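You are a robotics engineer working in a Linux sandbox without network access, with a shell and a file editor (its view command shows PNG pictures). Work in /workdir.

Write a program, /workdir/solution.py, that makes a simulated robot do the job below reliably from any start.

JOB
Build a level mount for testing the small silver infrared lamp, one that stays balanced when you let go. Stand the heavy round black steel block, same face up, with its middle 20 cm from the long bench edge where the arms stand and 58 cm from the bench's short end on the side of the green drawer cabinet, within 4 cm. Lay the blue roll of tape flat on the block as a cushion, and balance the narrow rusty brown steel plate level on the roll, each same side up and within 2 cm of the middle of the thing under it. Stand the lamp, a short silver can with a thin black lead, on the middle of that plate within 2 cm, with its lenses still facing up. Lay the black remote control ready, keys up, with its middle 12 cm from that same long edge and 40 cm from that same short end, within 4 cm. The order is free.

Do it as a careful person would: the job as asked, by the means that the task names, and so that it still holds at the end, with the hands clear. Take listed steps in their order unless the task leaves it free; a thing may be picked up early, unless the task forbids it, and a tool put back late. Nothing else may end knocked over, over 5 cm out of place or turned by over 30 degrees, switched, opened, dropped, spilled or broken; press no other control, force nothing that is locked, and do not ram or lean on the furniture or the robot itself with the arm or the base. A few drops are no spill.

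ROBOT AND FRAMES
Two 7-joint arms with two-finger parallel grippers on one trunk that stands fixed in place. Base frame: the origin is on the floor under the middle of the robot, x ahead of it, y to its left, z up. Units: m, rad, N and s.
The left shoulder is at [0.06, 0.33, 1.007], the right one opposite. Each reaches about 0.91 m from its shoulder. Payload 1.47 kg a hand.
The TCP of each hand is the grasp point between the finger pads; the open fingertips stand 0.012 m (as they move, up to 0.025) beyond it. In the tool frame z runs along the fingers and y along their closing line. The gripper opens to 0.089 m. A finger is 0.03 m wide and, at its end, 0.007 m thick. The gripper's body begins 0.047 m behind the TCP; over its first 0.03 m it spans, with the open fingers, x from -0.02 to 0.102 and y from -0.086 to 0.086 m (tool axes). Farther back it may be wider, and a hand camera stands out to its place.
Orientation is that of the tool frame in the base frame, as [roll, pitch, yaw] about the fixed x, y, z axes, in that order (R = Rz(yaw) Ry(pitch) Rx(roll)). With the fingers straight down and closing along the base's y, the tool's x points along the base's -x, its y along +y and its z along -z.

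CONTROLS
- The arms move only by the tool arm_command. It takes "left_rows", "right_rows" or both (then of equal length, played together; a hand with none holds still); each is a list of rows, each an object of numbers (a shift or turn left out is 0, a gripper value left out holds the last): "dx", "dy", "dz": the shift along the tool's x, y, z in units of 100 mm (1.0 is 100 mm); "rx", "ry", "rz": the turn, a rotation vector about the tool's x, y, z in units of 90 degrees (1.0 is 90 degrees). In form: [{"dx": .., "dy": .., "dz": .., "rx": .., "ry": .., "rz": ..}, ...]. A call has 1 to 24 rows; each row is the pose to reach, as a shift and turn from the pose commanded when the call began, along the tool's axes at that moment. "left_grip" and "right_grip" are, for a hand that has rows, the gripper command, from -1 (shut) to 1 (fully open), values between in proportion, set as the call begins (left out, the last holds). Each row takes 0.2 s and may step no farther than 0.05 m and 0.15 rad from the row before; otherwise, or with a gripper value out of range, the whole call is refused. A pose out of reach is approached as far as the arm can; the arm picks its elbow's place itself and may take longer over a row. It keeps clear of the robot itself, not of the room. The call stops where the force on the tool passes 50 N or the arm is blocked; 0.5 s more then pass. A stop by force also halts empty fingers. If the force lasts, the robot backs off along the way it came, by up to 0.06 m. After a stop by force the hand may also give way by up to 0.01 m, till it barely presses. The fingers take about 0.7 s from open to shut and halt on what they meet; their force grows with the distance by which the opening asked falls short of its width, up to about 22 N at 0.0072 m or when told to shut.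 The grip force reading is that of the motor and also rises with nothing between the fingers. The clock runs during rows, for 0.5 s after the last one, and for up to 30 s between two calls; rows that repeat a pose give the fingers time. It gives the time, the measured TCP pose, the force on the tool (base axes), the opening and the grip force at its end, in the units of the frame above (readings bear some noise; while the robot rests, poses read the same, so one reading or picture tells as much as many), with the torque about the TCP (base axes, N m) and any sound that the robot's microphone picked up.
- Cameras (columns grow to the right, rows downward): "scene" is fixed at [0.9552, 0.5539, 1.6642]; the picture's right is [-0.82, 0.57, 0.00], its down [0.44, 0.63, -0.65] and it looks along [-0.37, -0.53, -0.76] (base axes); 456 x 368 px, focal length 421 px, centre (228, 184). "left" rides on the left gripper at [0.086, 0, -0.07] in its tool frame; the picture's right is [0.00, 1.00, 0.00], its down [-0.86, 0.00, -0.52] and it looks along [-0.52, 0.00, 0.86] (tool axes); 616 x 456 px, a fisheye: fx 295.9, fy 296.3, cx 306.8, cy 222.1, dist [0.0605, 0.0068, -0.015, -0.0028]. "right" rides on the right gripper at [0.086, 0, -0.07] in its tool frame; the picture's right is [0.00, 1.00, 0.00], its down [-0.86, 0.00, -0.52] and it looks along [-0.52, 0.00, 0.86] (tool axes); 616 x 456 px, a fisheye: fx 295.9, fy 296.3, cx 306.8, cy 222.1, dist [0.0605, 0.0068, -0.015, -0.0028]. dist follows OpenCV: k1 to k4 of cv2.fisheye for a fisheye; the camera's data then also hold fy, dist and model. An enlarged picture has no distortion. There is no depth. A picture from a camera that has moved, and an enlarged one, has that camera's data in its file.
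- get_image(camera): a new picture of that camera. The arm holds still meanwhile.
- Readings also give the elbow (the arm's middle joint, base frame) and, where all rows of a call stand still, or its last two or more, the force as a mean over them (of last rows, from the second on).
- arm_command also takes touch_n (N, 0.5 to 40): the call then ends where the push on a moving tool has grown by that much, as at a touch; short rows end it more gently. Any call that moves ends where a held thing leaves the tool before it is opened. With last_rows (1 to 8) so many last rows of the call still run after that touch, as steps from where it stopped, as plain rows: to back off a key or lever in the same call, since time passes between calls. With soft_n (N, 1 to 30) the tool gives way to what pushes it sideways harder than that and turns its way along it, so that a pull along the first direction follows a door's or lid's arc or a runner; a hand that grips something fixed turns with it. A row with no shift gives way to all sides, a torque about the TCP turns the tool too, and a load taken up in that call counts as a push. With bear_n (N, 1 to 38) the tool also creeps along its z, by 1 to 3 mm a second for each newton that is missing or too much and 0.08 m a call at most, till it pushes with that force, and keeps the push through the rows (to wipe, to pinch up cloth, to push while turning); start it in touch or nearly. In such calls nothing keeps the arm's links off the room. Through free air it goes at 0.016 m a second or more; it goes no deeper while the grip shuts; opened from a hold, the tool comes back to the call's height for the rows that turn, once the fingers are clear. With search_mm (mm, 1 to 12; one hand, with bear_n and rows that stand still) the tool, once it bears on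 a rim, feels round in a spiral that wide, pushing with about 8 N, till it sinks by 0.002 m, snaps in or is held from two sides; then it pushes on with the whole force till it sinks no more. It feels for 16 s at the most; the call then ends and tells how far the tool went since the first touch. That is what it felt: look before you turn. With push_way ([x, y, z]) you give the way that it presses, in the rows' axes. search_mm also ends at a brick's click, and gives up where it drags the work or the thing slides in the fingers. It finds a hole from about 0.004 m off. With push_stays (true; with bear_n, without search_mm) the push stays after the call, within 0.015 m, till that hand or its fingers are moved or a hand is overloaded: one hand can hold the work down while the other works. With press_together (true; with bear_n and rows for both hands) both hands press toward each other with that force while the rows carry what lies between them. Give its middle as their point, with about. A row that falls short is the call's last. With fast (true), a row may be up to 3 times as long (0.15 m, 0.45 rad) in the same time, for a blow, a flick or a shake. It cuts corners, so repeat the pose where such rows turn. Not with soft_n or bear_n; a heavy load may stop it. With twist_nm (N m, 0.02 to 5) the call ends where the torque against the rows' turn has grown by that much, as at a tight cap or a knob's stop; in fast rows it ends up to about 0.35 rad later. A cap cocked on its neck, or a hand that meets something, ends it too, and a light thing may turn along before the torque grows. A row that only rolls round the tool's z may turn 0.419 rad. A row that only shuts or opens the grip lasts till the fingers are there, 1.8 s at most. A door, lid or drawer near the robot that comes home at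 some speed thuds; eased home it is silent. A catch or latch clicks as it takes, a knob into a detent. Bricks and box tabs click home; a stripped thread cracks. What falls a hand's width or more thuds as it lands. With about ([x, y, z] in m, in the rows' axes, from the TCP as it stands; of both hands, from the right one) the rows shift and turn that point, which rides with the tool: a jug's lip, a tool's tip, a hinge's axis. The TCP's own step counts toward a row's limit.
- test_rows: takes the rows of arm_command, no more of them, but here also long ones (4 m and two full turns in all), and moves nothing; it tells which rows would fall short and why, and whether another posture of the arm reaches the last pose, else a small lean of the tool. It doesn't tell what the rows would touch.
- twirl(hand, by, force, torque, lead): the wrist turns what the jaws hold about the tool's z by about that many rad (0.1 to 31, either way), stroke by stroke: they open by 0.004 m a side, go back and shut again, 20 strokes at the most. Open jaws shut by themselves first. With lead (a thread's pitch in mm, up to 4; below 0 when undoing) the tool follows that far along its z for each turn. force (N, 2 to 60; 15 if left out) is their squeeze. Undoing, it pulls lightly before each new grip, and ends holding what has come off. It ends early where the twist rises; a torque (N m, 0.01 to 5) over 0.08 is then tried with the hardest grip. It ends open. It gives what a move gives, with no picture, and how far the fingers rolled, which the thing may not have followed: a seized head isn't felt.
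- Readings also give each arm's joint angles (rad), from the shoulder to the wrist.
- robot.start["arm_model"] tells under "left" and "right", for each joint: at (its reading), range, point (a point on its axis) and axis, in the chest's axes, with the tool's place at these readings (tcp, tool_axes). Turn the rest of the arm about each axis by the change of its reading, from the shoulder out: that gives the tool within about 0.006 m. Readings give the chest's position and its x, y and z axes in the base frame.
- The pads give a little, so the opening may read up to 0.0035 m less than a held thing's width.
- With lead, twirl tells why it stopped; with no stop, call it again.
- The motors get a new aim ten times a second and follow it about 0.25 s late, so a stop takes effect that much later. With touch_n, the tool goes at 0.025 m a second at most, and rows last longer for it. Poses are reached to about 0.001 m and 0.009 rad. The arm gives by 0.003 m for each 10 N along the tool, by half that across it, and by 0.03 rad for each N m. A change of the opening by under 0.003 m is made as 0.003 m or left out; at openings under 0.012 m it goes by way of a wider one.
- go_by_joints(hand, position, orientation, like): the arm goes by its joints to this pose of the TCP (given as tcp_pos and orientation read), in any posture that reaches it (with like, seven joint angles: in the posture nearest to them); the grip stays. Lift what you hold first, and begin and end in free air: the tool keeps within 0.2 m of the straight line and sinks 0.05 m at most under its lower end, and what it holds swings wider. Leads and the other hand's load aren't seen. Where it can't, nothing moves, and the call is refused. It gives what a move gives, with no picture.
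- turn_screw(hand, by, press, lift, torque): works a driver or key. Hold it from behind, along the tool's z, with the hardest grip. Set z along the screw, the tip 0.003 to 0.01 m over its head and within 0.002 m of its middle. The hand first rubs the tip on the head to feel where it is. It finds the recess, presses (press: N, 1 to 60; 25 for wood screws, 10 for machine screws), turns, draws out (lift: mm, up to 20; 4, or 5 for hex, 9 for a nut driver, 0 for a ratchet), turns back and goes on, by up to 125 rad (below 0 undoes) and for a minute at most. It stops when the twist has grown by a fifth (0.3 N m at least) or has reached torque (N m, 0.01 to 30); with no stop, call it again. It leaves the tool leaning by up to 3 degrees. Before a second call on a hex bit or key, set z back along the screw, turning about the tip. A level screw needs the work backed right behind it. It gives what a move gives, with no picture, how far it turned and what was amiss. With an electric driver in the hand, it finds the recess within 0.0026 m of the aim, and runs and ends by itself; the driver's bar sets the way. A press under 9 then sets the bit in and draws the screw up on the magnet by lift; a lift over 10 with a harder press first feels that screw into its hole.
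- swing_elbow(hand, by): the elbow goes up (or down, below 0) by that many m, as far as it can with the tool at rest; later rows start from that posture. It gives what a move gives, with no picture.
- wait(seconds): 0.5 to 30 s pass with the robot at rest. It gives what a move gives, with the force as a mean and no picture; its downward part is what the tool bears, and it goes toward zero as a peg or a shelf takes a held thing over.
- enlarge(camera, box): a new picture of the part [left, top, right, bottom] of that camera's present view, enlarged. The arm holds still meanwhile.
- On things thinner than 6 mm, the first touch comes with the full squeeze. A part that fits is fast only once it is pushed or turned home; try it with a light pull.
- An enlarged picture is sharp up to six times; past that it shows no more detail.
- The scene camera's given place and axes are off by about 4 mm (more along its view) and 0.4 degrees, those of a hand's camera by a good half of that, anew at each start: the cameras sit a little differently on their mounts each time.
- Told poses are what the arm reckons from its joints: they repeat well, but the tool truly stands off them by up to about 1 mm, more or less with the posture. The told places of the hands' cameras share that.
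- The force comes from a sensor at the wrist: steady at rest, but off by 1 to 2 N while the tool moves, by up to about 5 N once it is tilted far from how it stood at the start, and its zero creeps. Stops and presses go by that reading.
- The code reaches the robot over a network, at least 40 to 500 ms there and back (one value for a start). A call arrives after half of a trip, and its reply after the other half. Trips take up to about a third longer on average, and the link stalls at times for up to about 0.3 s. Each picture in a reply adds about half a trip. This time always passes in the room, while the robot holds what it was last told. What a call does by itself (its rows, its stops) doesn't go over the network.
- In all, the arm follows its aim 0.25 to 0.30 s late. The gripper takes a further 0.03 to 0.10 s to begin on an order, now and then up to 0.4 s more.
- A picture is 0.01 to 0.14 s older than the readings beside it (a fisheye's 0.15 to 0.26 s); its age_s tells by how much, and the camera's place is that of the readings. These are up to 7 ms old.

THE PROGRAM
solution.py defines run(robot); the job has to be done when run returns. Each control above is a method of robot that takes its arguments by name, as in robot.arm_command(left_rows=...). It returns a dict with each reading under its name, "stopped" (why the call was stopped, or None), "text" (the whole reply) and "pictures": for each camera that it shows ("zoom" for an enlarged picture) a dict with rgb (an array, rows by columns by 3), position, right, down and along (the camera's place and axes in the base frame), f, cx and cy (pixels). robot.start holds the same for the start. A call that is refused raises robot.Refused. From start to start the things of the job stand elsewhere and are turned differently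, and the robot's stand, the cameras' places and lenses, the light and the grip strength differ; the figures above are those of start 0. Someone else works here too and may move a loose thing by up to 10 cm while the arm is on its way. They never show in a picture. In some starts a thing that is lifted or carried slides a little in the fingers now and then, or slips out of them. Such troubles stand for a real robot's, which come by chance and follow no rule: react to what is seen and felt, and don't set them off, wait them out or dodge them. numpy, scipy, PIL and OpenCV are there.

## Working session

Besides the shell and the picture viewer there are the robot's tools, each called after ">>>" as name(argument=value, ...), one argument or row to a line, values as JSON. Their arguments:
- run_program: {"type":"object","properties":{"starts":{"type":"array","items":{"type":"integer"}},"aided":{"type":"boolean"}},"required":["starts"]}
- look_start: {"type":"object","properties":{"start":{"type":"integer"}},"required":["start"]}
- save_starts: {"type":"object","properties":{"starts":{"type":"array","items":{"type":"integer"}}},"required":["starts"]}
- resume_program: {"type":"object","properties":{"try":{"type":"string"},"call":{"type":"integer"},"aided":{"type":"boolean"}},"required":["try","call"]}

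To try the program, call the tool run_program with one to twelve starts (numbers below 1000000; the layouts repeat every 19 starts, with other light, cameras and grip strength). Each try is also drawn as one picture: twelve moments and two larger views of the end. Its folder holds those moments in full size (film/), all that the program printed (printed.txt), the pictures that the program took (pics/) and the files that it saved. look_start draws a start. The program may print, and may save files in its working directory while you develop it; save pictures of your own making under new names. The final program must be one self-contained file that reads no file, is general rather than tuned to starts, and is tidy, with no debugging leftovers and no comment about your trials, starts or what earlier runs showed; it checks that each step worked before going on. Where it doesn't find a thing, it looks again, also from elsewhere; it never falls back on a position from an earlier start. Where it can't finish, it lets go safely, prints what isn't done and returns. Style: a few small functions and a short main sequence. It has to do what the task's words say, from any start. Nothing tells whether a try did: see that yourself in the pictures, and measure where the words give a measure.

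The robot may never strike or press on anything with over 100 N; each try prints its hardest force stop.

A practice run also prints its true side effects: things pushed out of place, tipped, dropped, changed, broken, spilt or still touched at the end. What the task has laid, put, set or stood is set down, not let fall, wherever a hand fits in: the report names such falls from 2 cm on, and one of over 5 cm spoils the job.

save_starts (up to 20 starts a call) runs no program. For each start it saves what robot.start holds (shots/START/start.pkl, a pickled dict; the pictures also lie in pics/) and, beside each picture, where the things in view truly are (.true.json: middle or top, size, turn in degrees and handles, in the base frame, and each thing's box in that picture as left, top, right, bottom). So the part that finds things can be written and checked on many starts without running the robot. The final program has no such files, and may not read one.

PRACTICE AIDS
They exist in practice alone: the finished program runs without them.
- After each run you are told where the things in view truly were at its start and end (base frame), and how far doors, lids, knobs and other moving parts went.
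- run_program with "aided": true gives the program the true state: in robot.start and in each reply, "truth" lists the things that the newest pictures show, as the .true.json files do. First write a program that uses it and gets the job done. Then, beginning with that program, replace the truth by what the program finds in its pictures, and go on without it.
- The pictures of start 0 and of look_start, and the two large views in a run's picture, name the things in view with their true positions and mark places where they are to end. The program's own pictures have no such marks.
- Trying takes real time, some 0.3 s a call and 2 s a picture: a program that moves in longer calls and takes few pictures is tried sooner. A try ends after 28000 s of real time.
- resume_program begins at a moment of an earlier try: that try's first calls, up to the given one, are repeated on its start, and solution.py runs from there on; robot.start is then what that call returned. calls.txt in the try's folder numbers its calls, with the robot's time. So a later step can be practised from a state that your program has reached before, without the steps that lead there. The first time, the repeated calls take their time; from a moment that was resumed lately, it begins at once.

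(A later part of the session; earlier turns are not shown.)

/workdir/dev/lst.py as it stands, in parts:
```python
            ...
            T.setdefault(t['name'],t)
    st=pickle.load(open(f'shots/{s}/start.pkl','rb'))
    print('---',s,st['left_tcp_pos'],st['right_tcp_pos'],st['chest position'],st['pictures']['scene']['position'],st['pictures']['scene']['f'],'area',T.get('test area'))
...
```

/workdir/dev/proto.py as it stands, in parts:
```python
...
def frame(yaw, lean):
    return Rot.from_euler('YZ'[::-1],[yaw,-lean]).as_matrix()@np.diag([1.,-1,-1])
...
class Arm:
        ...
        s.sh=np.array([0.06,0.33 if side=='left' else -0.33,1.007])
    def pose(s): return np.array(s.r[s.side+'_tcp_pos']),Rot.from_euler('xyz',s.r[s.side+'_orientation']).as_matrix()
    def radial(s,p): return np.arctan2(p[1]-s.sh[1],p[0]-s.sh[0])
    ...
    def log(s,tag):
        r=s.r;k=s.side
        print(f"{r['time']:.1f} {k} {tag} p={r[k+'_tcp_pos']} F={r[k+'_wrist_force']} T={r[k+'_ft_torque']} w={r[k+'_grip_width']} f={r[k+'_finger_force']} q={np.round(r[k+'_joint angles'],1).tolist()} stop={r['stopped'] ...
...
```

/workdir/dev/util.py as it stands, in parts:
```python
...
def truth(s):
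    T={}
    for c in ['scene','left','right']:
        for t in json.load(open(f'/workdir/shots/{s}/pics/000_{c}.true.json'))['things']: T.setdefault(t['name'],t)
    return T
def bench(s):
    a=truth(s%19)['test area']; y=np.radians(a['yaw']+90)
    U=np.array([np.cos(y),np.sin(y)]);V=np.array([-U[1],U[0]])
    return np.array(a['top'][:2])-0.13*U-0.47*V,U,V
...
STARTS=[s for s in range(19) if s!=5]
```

View /workdir/dev/h.png

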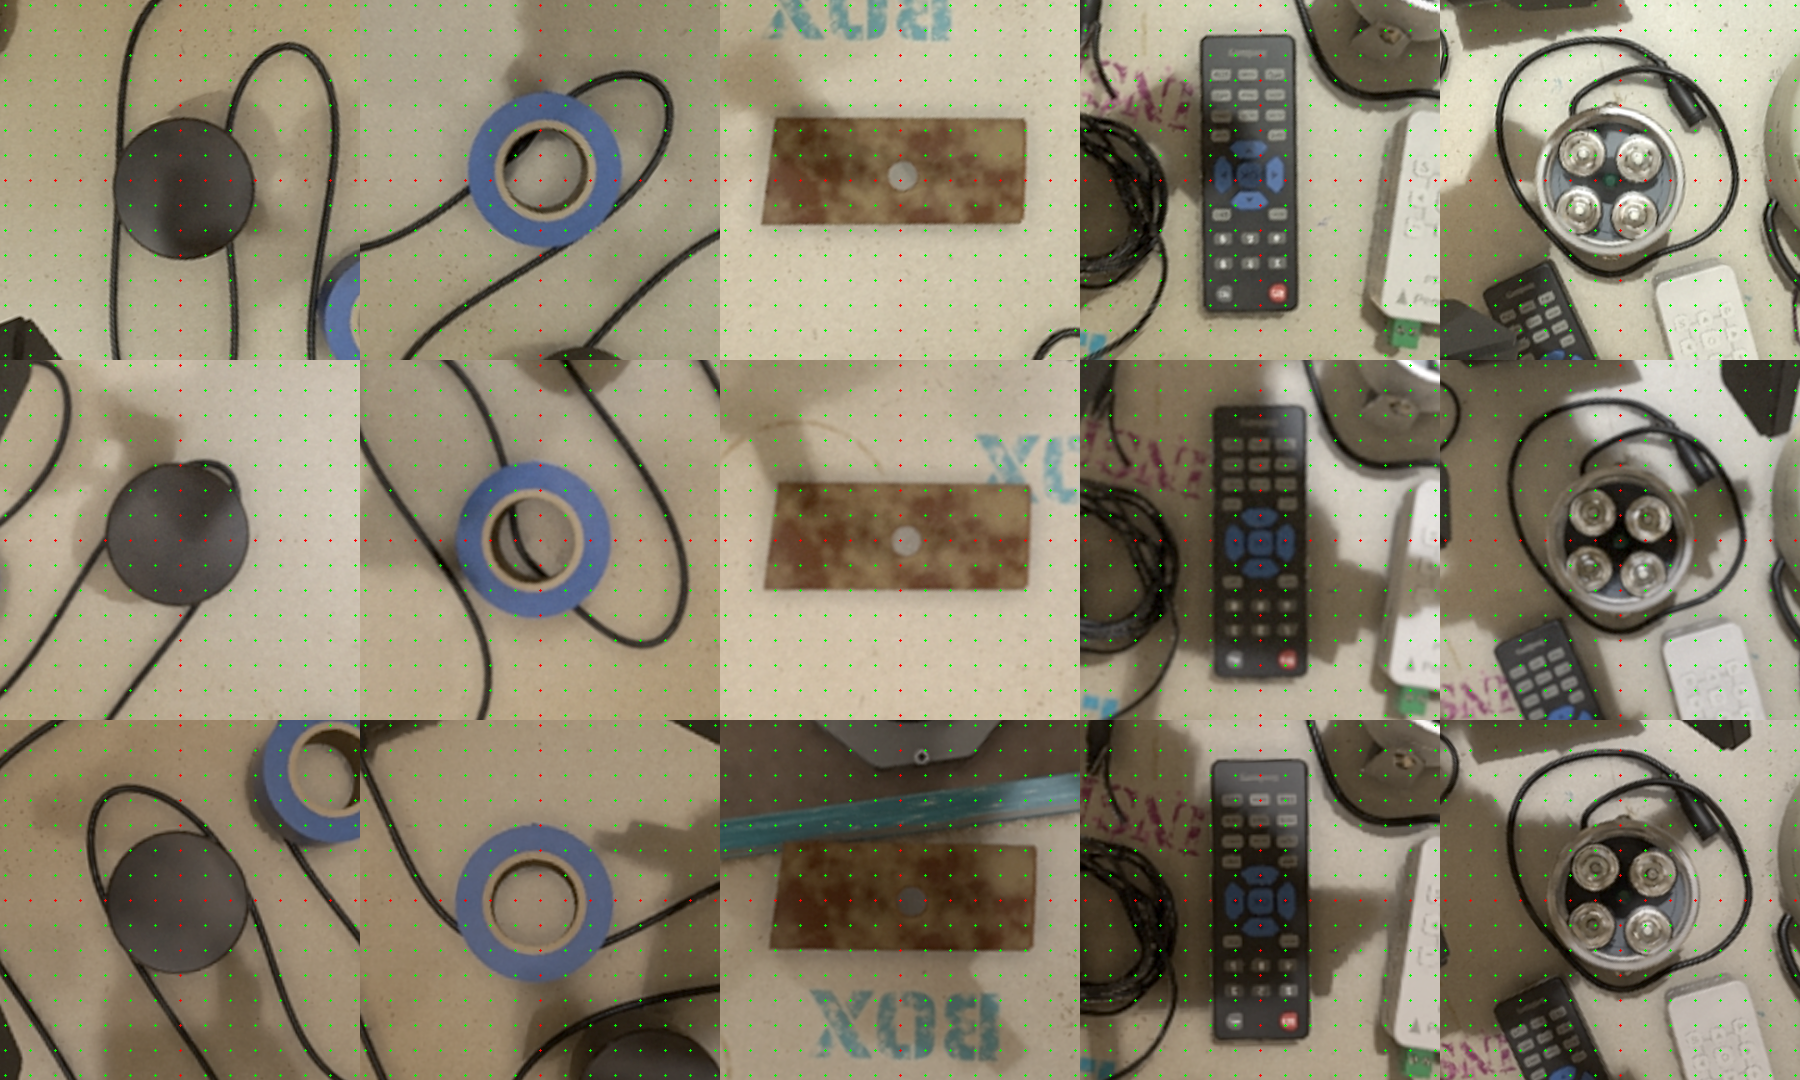

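```bash
cd /workdir; mkdir -p src; cat > src/a_head.py <<'E'
"""Builds a level mount (block, tape, plate), stands the lamp on it and lays the remote ready.

Things are found by fitting their outlines in the hand cameras' pictures. Each one is gripped
from above, carried low, set down by touch and then looked at again.
"""
from collections import namedtuple
from itertools import product

import cv2
import numpy as np
from scipy.spatial.transform import Rotation

BENCH_Z = 0.86            # height of the bench top
TRIM = 0.02               # width of the teal strip along the bench's long edge
BLOCK_SPOT = (0.20, 0.58)     # from the long edge, from the short end
REMOTE_SPOT = (0.12, 0.40)
OPEN = 0.089              # widest opening of the gripper
CAMERA = np.array([0.086, 0.0, -0.07])    # the hand camera in the tool frame
UP = np.array([0.0, 0.0, 1.0])

Pose = namedtuple("Pose", "xy yaw base")   # a thing's middle, long axis and the height of its foot


class Trouble(Exception):
    """A step didn't work out."""


def heading(yaw):
    return np.array([np.cos(yaw), np.sin(yaw)])


def wrap(angle, period=2 * np.pi):
    return (angle + period / 2) % period - period / 2


def distance(a, b):
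    return float(np.linalg.norm(np.subtract(a[:2], b[:2])))


E
cat > src/b_things.py <<'E'
# ---------------------------------------------------------------- the things

def circle(radius, count, middle=(0.0, 0.0), sign=1.0):
    """Outline points as rows of x, y and the outward normal (inward with sign -1)."""
    normals = heading(np.arange(count) * 2 * np.pi / count).T
    return np.hstack([np.add(middle, radius * normals), sign * normals])


def rectangle(length, width):
    sides = [(t * length, s * width / 2, 0, s) for s in (-1, 1) for t in np.linspace(-0.45, 0.45, 16)]
    ends = [(s * length / 2, t * width, s, 0) for s in (-1, 1) for t in np.linspace(-0.38, 0.38, 8)]
    return np.array(sides + ends)


# length, width, height: its size; the width is what the fingers span
# period:  the turn after which it looks the same (0 for a round thing)
# walls, marks: outline points of its silhouette, and of what is seen on its top face
# tone:    weights of lightness and blueness under which it stands out at those points
# colour, patch: a test of lightness and blueness, and the ring (radii, share) that has to pass it
# tips:    how high above its foot the fingertips take it
Thing = namedtuple("Thing", "name length width height period walls marks tone colour patch tips")
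NONE = np.zeros((0, 4))
LENSES = [circle(0.0088, 12, middle) for middle in product((-0.0113, 0.0113), repeat=2)]

BLOCK = Thing("steel block", 0.058, 0.058, 0.034, 0, circle(0.0285, 48), NONE, (-1, 0),
              lambda light, blue: (light < -0.6) & (abs(blue - 0.15) < 0.55), (0, 0.024, 0.85), 0.010)
TAPE = Thing("roll of tape", 0.062, 0.062, 0.019, 0, circle(0.031, 48), NONE, (0, 1),
             lambda light, blue: blue > 0.55, (0.022, 0.029, 0.6), 0.006)
PLATE = Thing("steel plate", 0.103, 0.0425, 0.006, np.pi, rectangle(0.103, 0.0425), NONE, (-0.6, -0.8),
              lambda light, blue: (light < -0.3) & (blue < -0.3), (0.008, 0.019, 0.6), 0.001)
REMOTE = Thing("remote control", 0.111, 0.039, 0.013, np.pi, rectangle(0.111, 0.0385), NONE, (-1, 0),
               lambda light, blue: blue > 0.55, (0, 0.013, 0.35), 0.002)
LAMP = Thing("infrared lamp", 0.061, 0.061, 0.055, np.pi / 2, NONE,
             np.vstack(LENSES + [circle(0.026, 24, sign=-1.0)]), (1, 0),
             lambda light, blue: cv2.morphologyEx(light, cv2.MORPH_GRADIENT, np.ones((9, 9))) > 0.5,
             (0, 0.024, 0.6), 0.025)


E
cat > src/c_vision.py <<'E'
# ---------------------------------------------------------------- seeing

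def project(picture, points):
    """Pixel places of points of the base frame."""
    rays = points - picture["position"]
    x, y, z = (rays @ picture[axis] for axis in ("right", "down", "along"))
    off_axis = np.hypot(x, y) + 1e-9
    angle = np.minimum(np.arctan2(off_axis, z), 1.35)
    if "dist" in picture:
        radius = angle * np.polyval([*picture["dist"][::-1], 1.0], angle ** 2)
    else:
        radius = np.tan(angle)
    return np.stack([picture["cx"] + picture["f"] * radius * x / off_axis,
                     picture["cy"] + picture.get("fy", picture["f"]) * radius * y / off_axis], -1)


class View:
    """A picture as lightness, blueness and greenness, each relative to the pale sheet on the bench."""

    def __init__(self, picture, hand_parts=()):
        self.picture = picture
        rgb = cv2.GaussianBlur(picture["rgb"].astype(np.float32), (0, 0), 0.6) + 6.0
        grey = rgb.mean(2)
        rgb /= np.median(rgb[grey >= np.percentile(grey, 70)], 0)
        seen = np.ones(grey.shape, np.float32)
        for part in hand_parts:
            cv2.fillConvexPoly(seen, cv2.convexHull(project(picture, part).astype(np.int32)), 0)
        self.layers = np.dstack([np.log(rgb.mean(2)), np.log(rgb[..., 2] / rgb[..., 0]),
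                                 np.log(rgb[..., 1] / rgb[..., 0]), cv2.erode(seen, np.ones((9, 9)))])

    def at(self, xy, z):
        """Lightness, blueness, greenness and visibility at a grid of places on a level plane."""
        pixels = project(self.picture, np.dstack([xy, np.full(xy.shape[:2], z)])).astype(np.float32)
        light, blue, green, seen = cv2.split(cv2.remap(self.layers, pixels, None, cv2.INTER_LINEAR))
        return light, blue, green, seen > 0.99


def grid(middle, half, step):
    """A square of places; rows run along x and columns along y."""
    ticks = np.arange(-round(half / step), round(half / step) + 1) * step
    return np.dstack(np.meshgrid(middle[0] + ticks, middle[1] + ticks, indexing="ij"))


def outline_fit(thing, slope, corner, camera, top, places, yaw):
    """How well the thing's outline follows the edges of a top view (1 mm a pixel), at each place."""
    outline = np.vstack([thing.walls, thing.marks])
    turn = np.array([heading(yaw), heading(yaw + np.pi / 2)])
    points, normals = places[:, None] + outline[:, :2] @ turn, outline[:, 2:] @ turn
    to_camera = camera[:2] - points
    facing = ((to_camera * normals).sum(-1) > 0) & (np.arange(len(outline)) < len(thing.walls))
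    points += facing[..., None] * to_camera * thing.height / (camera[2] - top + thing.height)
    cells = np.clip(np.rint((points - corner) * 1000).astype(int), 0, len(slope) - 1)
    return -(slope[cells[..., 0], cells[..., 1]] * normals).sum(-1).mean(1)


def match(thing, view, near, radius, base):
    """The score (up to 1) and the pose of the best fit within radius of near."""
    top = base + thing.height
    xy = grid(near, radius + 0.09, 0.001)
    light, blue, _, seen = view.at(xy, top)
    inner, outer, share = thing.patch
    ring = np.linalg.norm(grid((0, 0), outer, 0.001), axis=2)
    ring = ((ring >= inner) & (ring <= outer)).astype(np.float32)
    likely = cv2.filter2D((thing.colour(light, blue) & seen).astype(np.float32), -1, ring / ring.sum())
    places = xy[::2, ::2][((likely > share) & (np.linalg.norm(xy - near, axis=2) < radius))[::2, ::2]]
    if not len(places):
        return 0.0, None
    tone = cv2.GaussianBlur(thing.tone[0] * light + thing.tone[1] * blue, (0, 0), 1.2)
    slope = np.dstack(np.gradient(tone)) * cv2.erode(seen.astype(np.uint8), np.ones((7, 7)))[..., None]
    slope /= np.linalg.norm(slope, axis=2, keepdims=True) + 0.04

    def best(places, yaws):
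        fits = [outline_fit(thing, slope, xy[0, 0], view.picture["position"], top, places, yaw) for yaw in yaws]
        i, k = np.unravel_index(np.argmax(fits), np.shape(fits))
        return float(fits[i][k]), Pose(places[k], yaws[i], base)

    _, rough = best(places, np.arange(0, thing.period or 0.01, np.radians(5)))
    return best(grid(rough.xy, 0.003, 0.0005).reshape(-1, 2),
                rough.yaw + np.radians(np.arange(-4, 4.1, 0.5) if thing.period else [0.0]))


E
cat > dev/t5.py <<'E'
import sys,time; sys.path.insert(0,'dev')
from util import *
import util
exec(open('src/a_head.py').read()+open('src/b_things.py').read()+open('src/c_vision.py').read())
NM={'round steel block':BLOCK,'insulating tape':TAPE,'rusty steel plate':PLATE,'remote control':REMOTE,'infrared lamp':LAMP}
for s in [1,4,6,8,15,18]:
    data,O,U,V=pickle.load(open(f'runs/005_start{s}/data.pkl','rb'))
    TT=truth(s)
    for tag,pic,T,w in data:
        if tag=='end': continue
        v=View(pic); out=[]
        for n,th in NM.items():
            if tag in NM and tag!=n: continue
            c=np.array(TT[n]['centre'][:2])
            t0=time.time()
            sc,p=match(th,v,pic['position'][:2],0.4 if tag not in NM else 0.16,0.86+(0.002 if th in (BLOCK,TAPE) else 0))
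            out.append(f"{n.split()[-1]} {sc:.2f} e={-1 if p is None else 1000*distance(p.xy,c):.0f}")
        print(s,tag[:6],' | '.join(out), end='\n' if tag in('s1','s2','infrared lamp','rusty steel plate') else ' ;; ')
E
sed -i 's/th in (BLOCK,TAPE)/th is BLOCK or th is TAPE/' dev/t5.py; time python3 dev/t5.py
```

```text
1 s1 block 0.81 e=7 | tape 0.79 e=3 | plate 0.81 e=4 | control 0.79 e=8 | lamp 0.43 e=13
1 round  block 0.75 e=3 ;; 1 insula tape 0.84 e=4 ;; 1 rusty  plate 0.84 e=4
1 s2 block 0.81 e=5 | tape 0.00 e=-1 | plate 0.74 e=4 | control 0.86 e=5 | lamp 0.61 e=6
1 remote control 0.86 e=5 ;; 1 infrar lamp 0.66 e=4
4 s1 block 0.79 e=2 | tape 0.78 e=5 | plate 0.77 e=4 | control 0.80 e=5 | lamp 0.39 e=679
4 round  block 0.83 e=2 ;; 4 insula tape 0.84 e=0 ;; 4 rusty  plate 0.82 e=2
4 s2 block 0.81 e=2 | tape 0.77 e=2 | plate 0.52 e=17 | control 0.82 e=3 | lamp 0.52 e=3
4 remote control 0.85 e=3 ;; 4 infrar lamp 0.62 e=3
6 s1 block 0.77 e=11 | tape 0.79 e=7 | plate 0.68 e=7 | control 0.80 e=6 | lamp 0.47 e=9
6 round  block 0.64 e=6 ;; 6 insula tape 0.85 e=7 ;; 6 rusty  plate 0.81 e=7
6 s2 block 0.72 e=2 | tape 0.74 e=5 | plate 0.58 e=12 | control 0.87 e=2 | lamp 0.52 e=0
6 remote control 0.86 e=3 ;; 6 infrar lamp 0.66 e=2
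8 s1 block 0.79 e=3 | tape 0.77 e=2 | plate 0.80 e=3 | control 0.76 e=1 | lamp 0.40 e=7
8 round  block 0.74 e=2 ;; 8 insula tape 0.84 e=2 ;; 8 rusty  plate 0.83 e=1
8 s2 block 0.81 e=1 | tape 0.71 e=3 | plate 0.74 e=4 | control 0.83 e=1 | lamp 0.53 e=2
8 remote control 0.84 e=1 ;; 8 infrar lamp 0.60 e=1
15 s1 block 0.71 e=1 | tape 0.76 e=4 | plate 0.81 e=3 | control 0.78 e=3 | lamp 0.33 e=585
15 round  block 0.66 e=1 ;; 15 insula tape 0.82 e=3 ;; 15 rusty  plate 0.82 e=3
15 s2 block 0.69 e=8 | tape 0.73 e=8 | plate 0.38 e=514 | control 0.86 e=5 | lamp 0.55 e=3
15 remote control 0.84 e=0 ;; 15 infrar lamp 0.68 e=2
18 s1 block 0.78 e=6 | tape 0.77 e=9 | plate 0.81 e=6 | control 0.79 e=13 | lamp 0.43 e=7
18 round  block 0.58 e=4 ;; 18 insula tape 0.82 e=5 ;; 18 rusty  plate 0.82 e=6
18 s2 block 0.71 e=2 | tape 0.00 e=-1 | plate 0.78 e=3 | control 0.86 e=3 | lamp 0.55 e=3
18 remote control 0.86 e=3 ;; 18 infrar lamp 0.65 e=3
real	0m59.379s
user	0m54.897s
sys	0m4.270s
```

```bash
cd /workdir; cat > dev/t6.py <<'E'
import sys,time; sys.path.insert(0,'dev')
from util import *
exec(open('src/a_head.py').read()+open('src/b_things.py').read()+open('src/c_vision.py').read())
NM={'round steel block':BLOCK,'insulating tape':TAPE,'rusty steel plate':PLATE,'remote control':REMOTE,'infrared lamp':LAMP}
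for s in [1,4,6,8,15,18]:
    data,O,U,V=pickle.load(open(f'runs/005_start{s}/data.pkl','rb'))
    TT=truth(s); out=[]
    for tag,pic,T,w in data:
        if tag not in NM: continue
        v=View(pic); th=NM[tag]; c=np.array(TT[tag]['centre'][:2])
        sc,p=match(th,v,c,0.02,0.86); e=np.r_[p.xy-c,0]*1000
        out.append(f"({e@pic['right']:.1f},{e@pic['down']:.1f})")
        if th is BLOCK:
            out.append(str([round(match(th._replace(walls=circle(r,48)),v,c,0.02,0.86)[0],2) for r in (.027,.0275,.028,.0285,.029,.0295)]))
        if th is LAMP:
            out.append(str([round(match(th._replace(marks=np.vstack([circle(r, 12, m) for m in product((-q,q), repeat=2)])),v,c,0.02,0.86)[0],2) for r,q in ((.0083,.0113),(.0088,.0113),(.0093,.0113),(.0098,.0113),(.0093,.0108),(.0093,.0118))]))
    print(s,pic['age_s'],*out)
E
python3 dev/t6.py
```

```text
1 0.161 (-0.1,3.8) [0.51, 0.53, 0.68, 0.73, 0.77, 0.76] (0.2,4.5) (-1.0,3.5) (1.6,4.5) (1.4,4.2) [0.69, 0.71, 0.68, 0.57, 0.67, 0.63]
4 0.203 (-1.3,-0.8) [0.56, 0.71, 0.79, 0.83, 0.83, 0.83] (0.0,0.0) (-1.8,-1.3) (-1.9,-1.9) (-0.5,-3.0) [0.71, 0.73, 0.7, 0.65, 0.73, 0.66]
6 0.21 (-6.3,1.8) [0.36, 0.44, 0.47, 0.59, 0.66, 0.68] (-7.5,1.5) (-6.9,1.0) (-2.5,0.5) (-1.4,0.6) [0.76, 0.77, 0.76, 0.71, 0.76, 0.71]
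8 0.167 (1.3,1.8) [0.41, 0.46, 0.63, 0.71, 0.77, 0.77] (1.5,1.6) (-1.0,1.2) (-0.3,-1.5) (0.5,-0.0) [0.71, 0.72, 0.71, 0.67, 0.73, 0.71]
15 0.243 (-0.8,0.8) [0.35, 0.41, 0.55, 0.63, 0.68, 0.69] (-1.7,-1.4) (-0.6,2.6) (0.0,0.0) (-1.5,0.4) [0.7, 0.72, 0.7, 0.66, 0.71, 0.68]
18 0.168 (-3.5,-0.7) [0.32, 0.32, 0.32, 0.51, 0.62, 0.66] (-4.9,-1.2) (-5.7,-1.9) (2.3,-1.4) (3.0,-0.2) [0.69, 0.7, 0.71, 0.65, 0.7, 0.66]
```

```bash
cd /workdir; sed -i 's/circle(0.0285, 48)/circle(0.0292, 48)/' src/b_things.py
cat > src/d_bench.py <<'E'
def camera_offset(picture, tcp, axes):
    """How far to the side of its given place a hand camera sits, from the symmetry of the open fingers."""
    y, z = np.meshgrid(np.arange(-0.1, 0.1001, 0.0005), np.arange(-0.03, 0.012, 0.001))
    pixels = project(picture, tcp + np.dstack([0 * y, y, z]) @ axes.T).astype(np.float32)
    light = cv2.remap(View(picture).layers[..., 0], pixels, None, cv2.INTER_LINEAR)
    edges = np.tanh(np.gradient(cv2.GaussianBlur(light, (0, 0), 1.0), axis=1) / 0.15)
    shifts = np.arange(-50, 51)
    mirrored = [-(edges * np.roll(edges[:, ::-1], shift, axis=1)).sum() for shift in shifts]
    return -shifts[np.argmax(mirrored)] * 0.00025


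class Bench:
    """The bench's corner, with unit vectors away from the long edge and along it from the short end."""

    def __init__(self, corner, inward):
        self.corner, self.inward, self.along = corner, inward, np.array([-inward[1], inward[0]])

    def spot(self, from_edge, from_end):
        return self.corner + from_edge * self.inward + from_end * self.along

    def measure(self, xy):
        return (xy - self.corner) @ self.inward, (xy - self.corner) @ self.along


def trim_points(view):
    """Places where the teal strip along the bench's edge meets the pale sheet, and which way the sheet lies."""
    xy = grid((0.45, 0.0), 1.0, 0.003)
    light, blue, green, seen = view.at(xy, BENCH_Z)
    teal = seen & (green > 0.3) & (blue > 0.45) & (blue < 1.1 + green * 0.6)
    sheet = seen & (light > -0.75) & (abs(green) < 0.15) & (abs(blue) < 0.4)
    kernel = np.ones((5, 5), np.uint8)
    border = cv2.dilate(teal.astype(np.uint8), kernel) & cv2.dilate(sheet.astype(np.uint8), kernel)
    return xy[border > 0]


def fit_long_edge(views):
    """The long edge, with the corner put at the farthest point of it that is seen to the right."""
    points = np.vstack([trim_points(view) for view in views])
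    bins = np.arange(0.1, 0.9, 0.004)
    angles = np.radians(np.arange(-80, 80, 0.5))
    votes = cv2.blur(np.float32([np.histogram(points @ heading(a), bins)[0] for a in angles]), (3, 1))
    i, k = np.unravel_index(votes.argmax(), votes.shape)
    inward, reach = heading(angles[i]), bins[k] + 0.002
    for _ in range(3):
        near = points[abs(points @ inward - reach) < 0.012]
        if len(near) < 150:
            return None
        normal = np.linalg.eigh(np.cov(near.T))[1][:, 0]
        inward = normal * np.sign(normal @ inward)
        reach = near.mean(0) @ inward
    bench = Bench((reach - TRIM) * inward, inward)
    return Bench(bench.spot(0, np.sort(bench.measure(near)[1])[10]), inward)


def fit_short_end(view, bench):
    """The bench with its corner where the sheet gives way to the floor, or None if the view doesn't show that."""
    along = np.arange(-0.25, 0.25, 0.002)
    across = np.arange(0.025, 0.2, 0.003)
    light, _, _, seen = view.at(bench.spot(across[:, None, None], along[:, None]), BENCH_Z)
    sharp = np.roll(light, -3, 1) - np.roll(light, 3, 1)
    wide = cv2.blur(light, (21, 1))
    step = np.minimum(sharp, np.roll(wide, -12, 1) - np.roll(wide, 12, 1)).clip(0, 0.5)
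    score = (step * cv2.erode(seen.astype(np.uint8), np.ones((1, 9)))).mean(0)
    score[:23] = score[-23:] = 0
    if score.max() < 0.2:
        return None
    end = along[np.nonzero(score > 0.9 * score.max())[0]]
    return Bench(bench.spot(0, end[end < end[0] + 0.012].mean()), bench.inward)


E
cat > dev/t7.py <<'E'
import sys,time; sys.path.insert(0,'dev')
from util import *
import util
exec(''.join(open('src/'+f).read() for f in ['a_head.py','b_things.py','c_vision.py','d_bench.py']))
for s in STARTS:
    st=pickle.load(open(f'shots/{s}/start.pkl','rb')); O,U,V=util.bench(s)
    off=[camera_offset(st['pictures'][h],np.array(st[h+'_tcp_pos']),Rotation.from_euler('xyz',st[h+'_orientation']).as_matrix())*1000 for h in ('right','left')]
    vs=[View(p) for p in st['pictures'].values()]
    def err(b): return None if b is None else (round(1000*(b.corner-O)@U),round(1000*(b.corner-O)@V),round(1000*(b.spot(.2,.58)-O)@U-200),round(np.degrees(np.arcsin(b.inward@V)),1))
    b=fit_long_edge(vs); o=[s,np.round(off,1),[len(trim_points(v)) for v in vs],err(b)]
    if os.path.exists(f'runs/005_start{s}'):
        data=pickle.load(open(f'runs/005_start{s}/data.pkl','rb'))[0]
        v=View(data[0][1]); b=fit_long_edge(vs+[v]); o+=[err(b),err(fit_short_end(v,b))]
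    print(*[str(x).replace('np.float64','') for x in o])
E
python3 dev/t7.py
```

```text
0 [0.8 1. ] [2301, 2479, 3870] (-7, -3, -4, (-0.3))
1 [-1.5 -0.8] [2317, 3477, 3735] (-7, 84, -8, (0.2)) (-9, 1, -9, (-0.0)) (-9, 0, -9, (-0.0))
2 [2.5 0.2] [3168, 3006, 2022] (-6, 3, -3, (-0.2))
3 [2.8 2.3] [2149, 2106, 4071] (-6, -3, -6, (-0.0))
4 [0.2 1.2] [1732, 1750, 4006] (-2, 3, -2, (-0.0)) (-2, 0, -2, (-0.0)) (-2, -1, -2, (-0.0))
6 [3. 0.] [2377, 2776, 3951] (-2, -5, -2, (0.0)) (-2, -5, -3, (0.0)) (-2, 8, -3, (0.0))
7 [ 2.  -0.8] [2184, 3089, 4318] (-1, -4, -3, (0.2))
8 [-0.5 -1.2] [1851, 2403, 3593] (-5, -5, -5, (-0.0)) (-6, -5, -6, (-0.0)) (-6, -2, -6, (-0.0))
9 [-0.5  0. ] [2748, 2444, 3627] (-7, 4, -5, (-0.2))
10 [-1.   1.2] [2895, 2385, 3623] (-8, 2, -6, (-0.1))
11 [1.8 1. ] [2829, 2618, 3508] (-2, 0, -4, (0.2))
12 [ 1.  -0.8] [2302, 2333, 3035] (-5, -2, -6, (0.0))
13 [2.  2.3] [3825, 2624, 3769] (-3, 4, -3, (0.0))
14 [1.8 1.5] [2512, 2408, 3789] (-8, -14, -6, (-0.2))
15 [ 2.5 -1. ] [3905, 2194, 2638] (-10, -5, -16, (0.6)) (-8, -5, -15, (0.7)) (-8, -3, -16, (0.7))
16 [ 0.5 -2.3] [1294, 2439, 3305] (-7, -2, -8, (0.1))
17 [0.2 0.2] [2594, 2781, 4063] (-12, 4, -8, (-0.3))
18 [ 2. -3.] [2353, 2915, 3685] (-9, -5, -5, (-0.3)) (-8, -5, -5, (-0.3)) (-8, 2, -5, (-0.3))
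```

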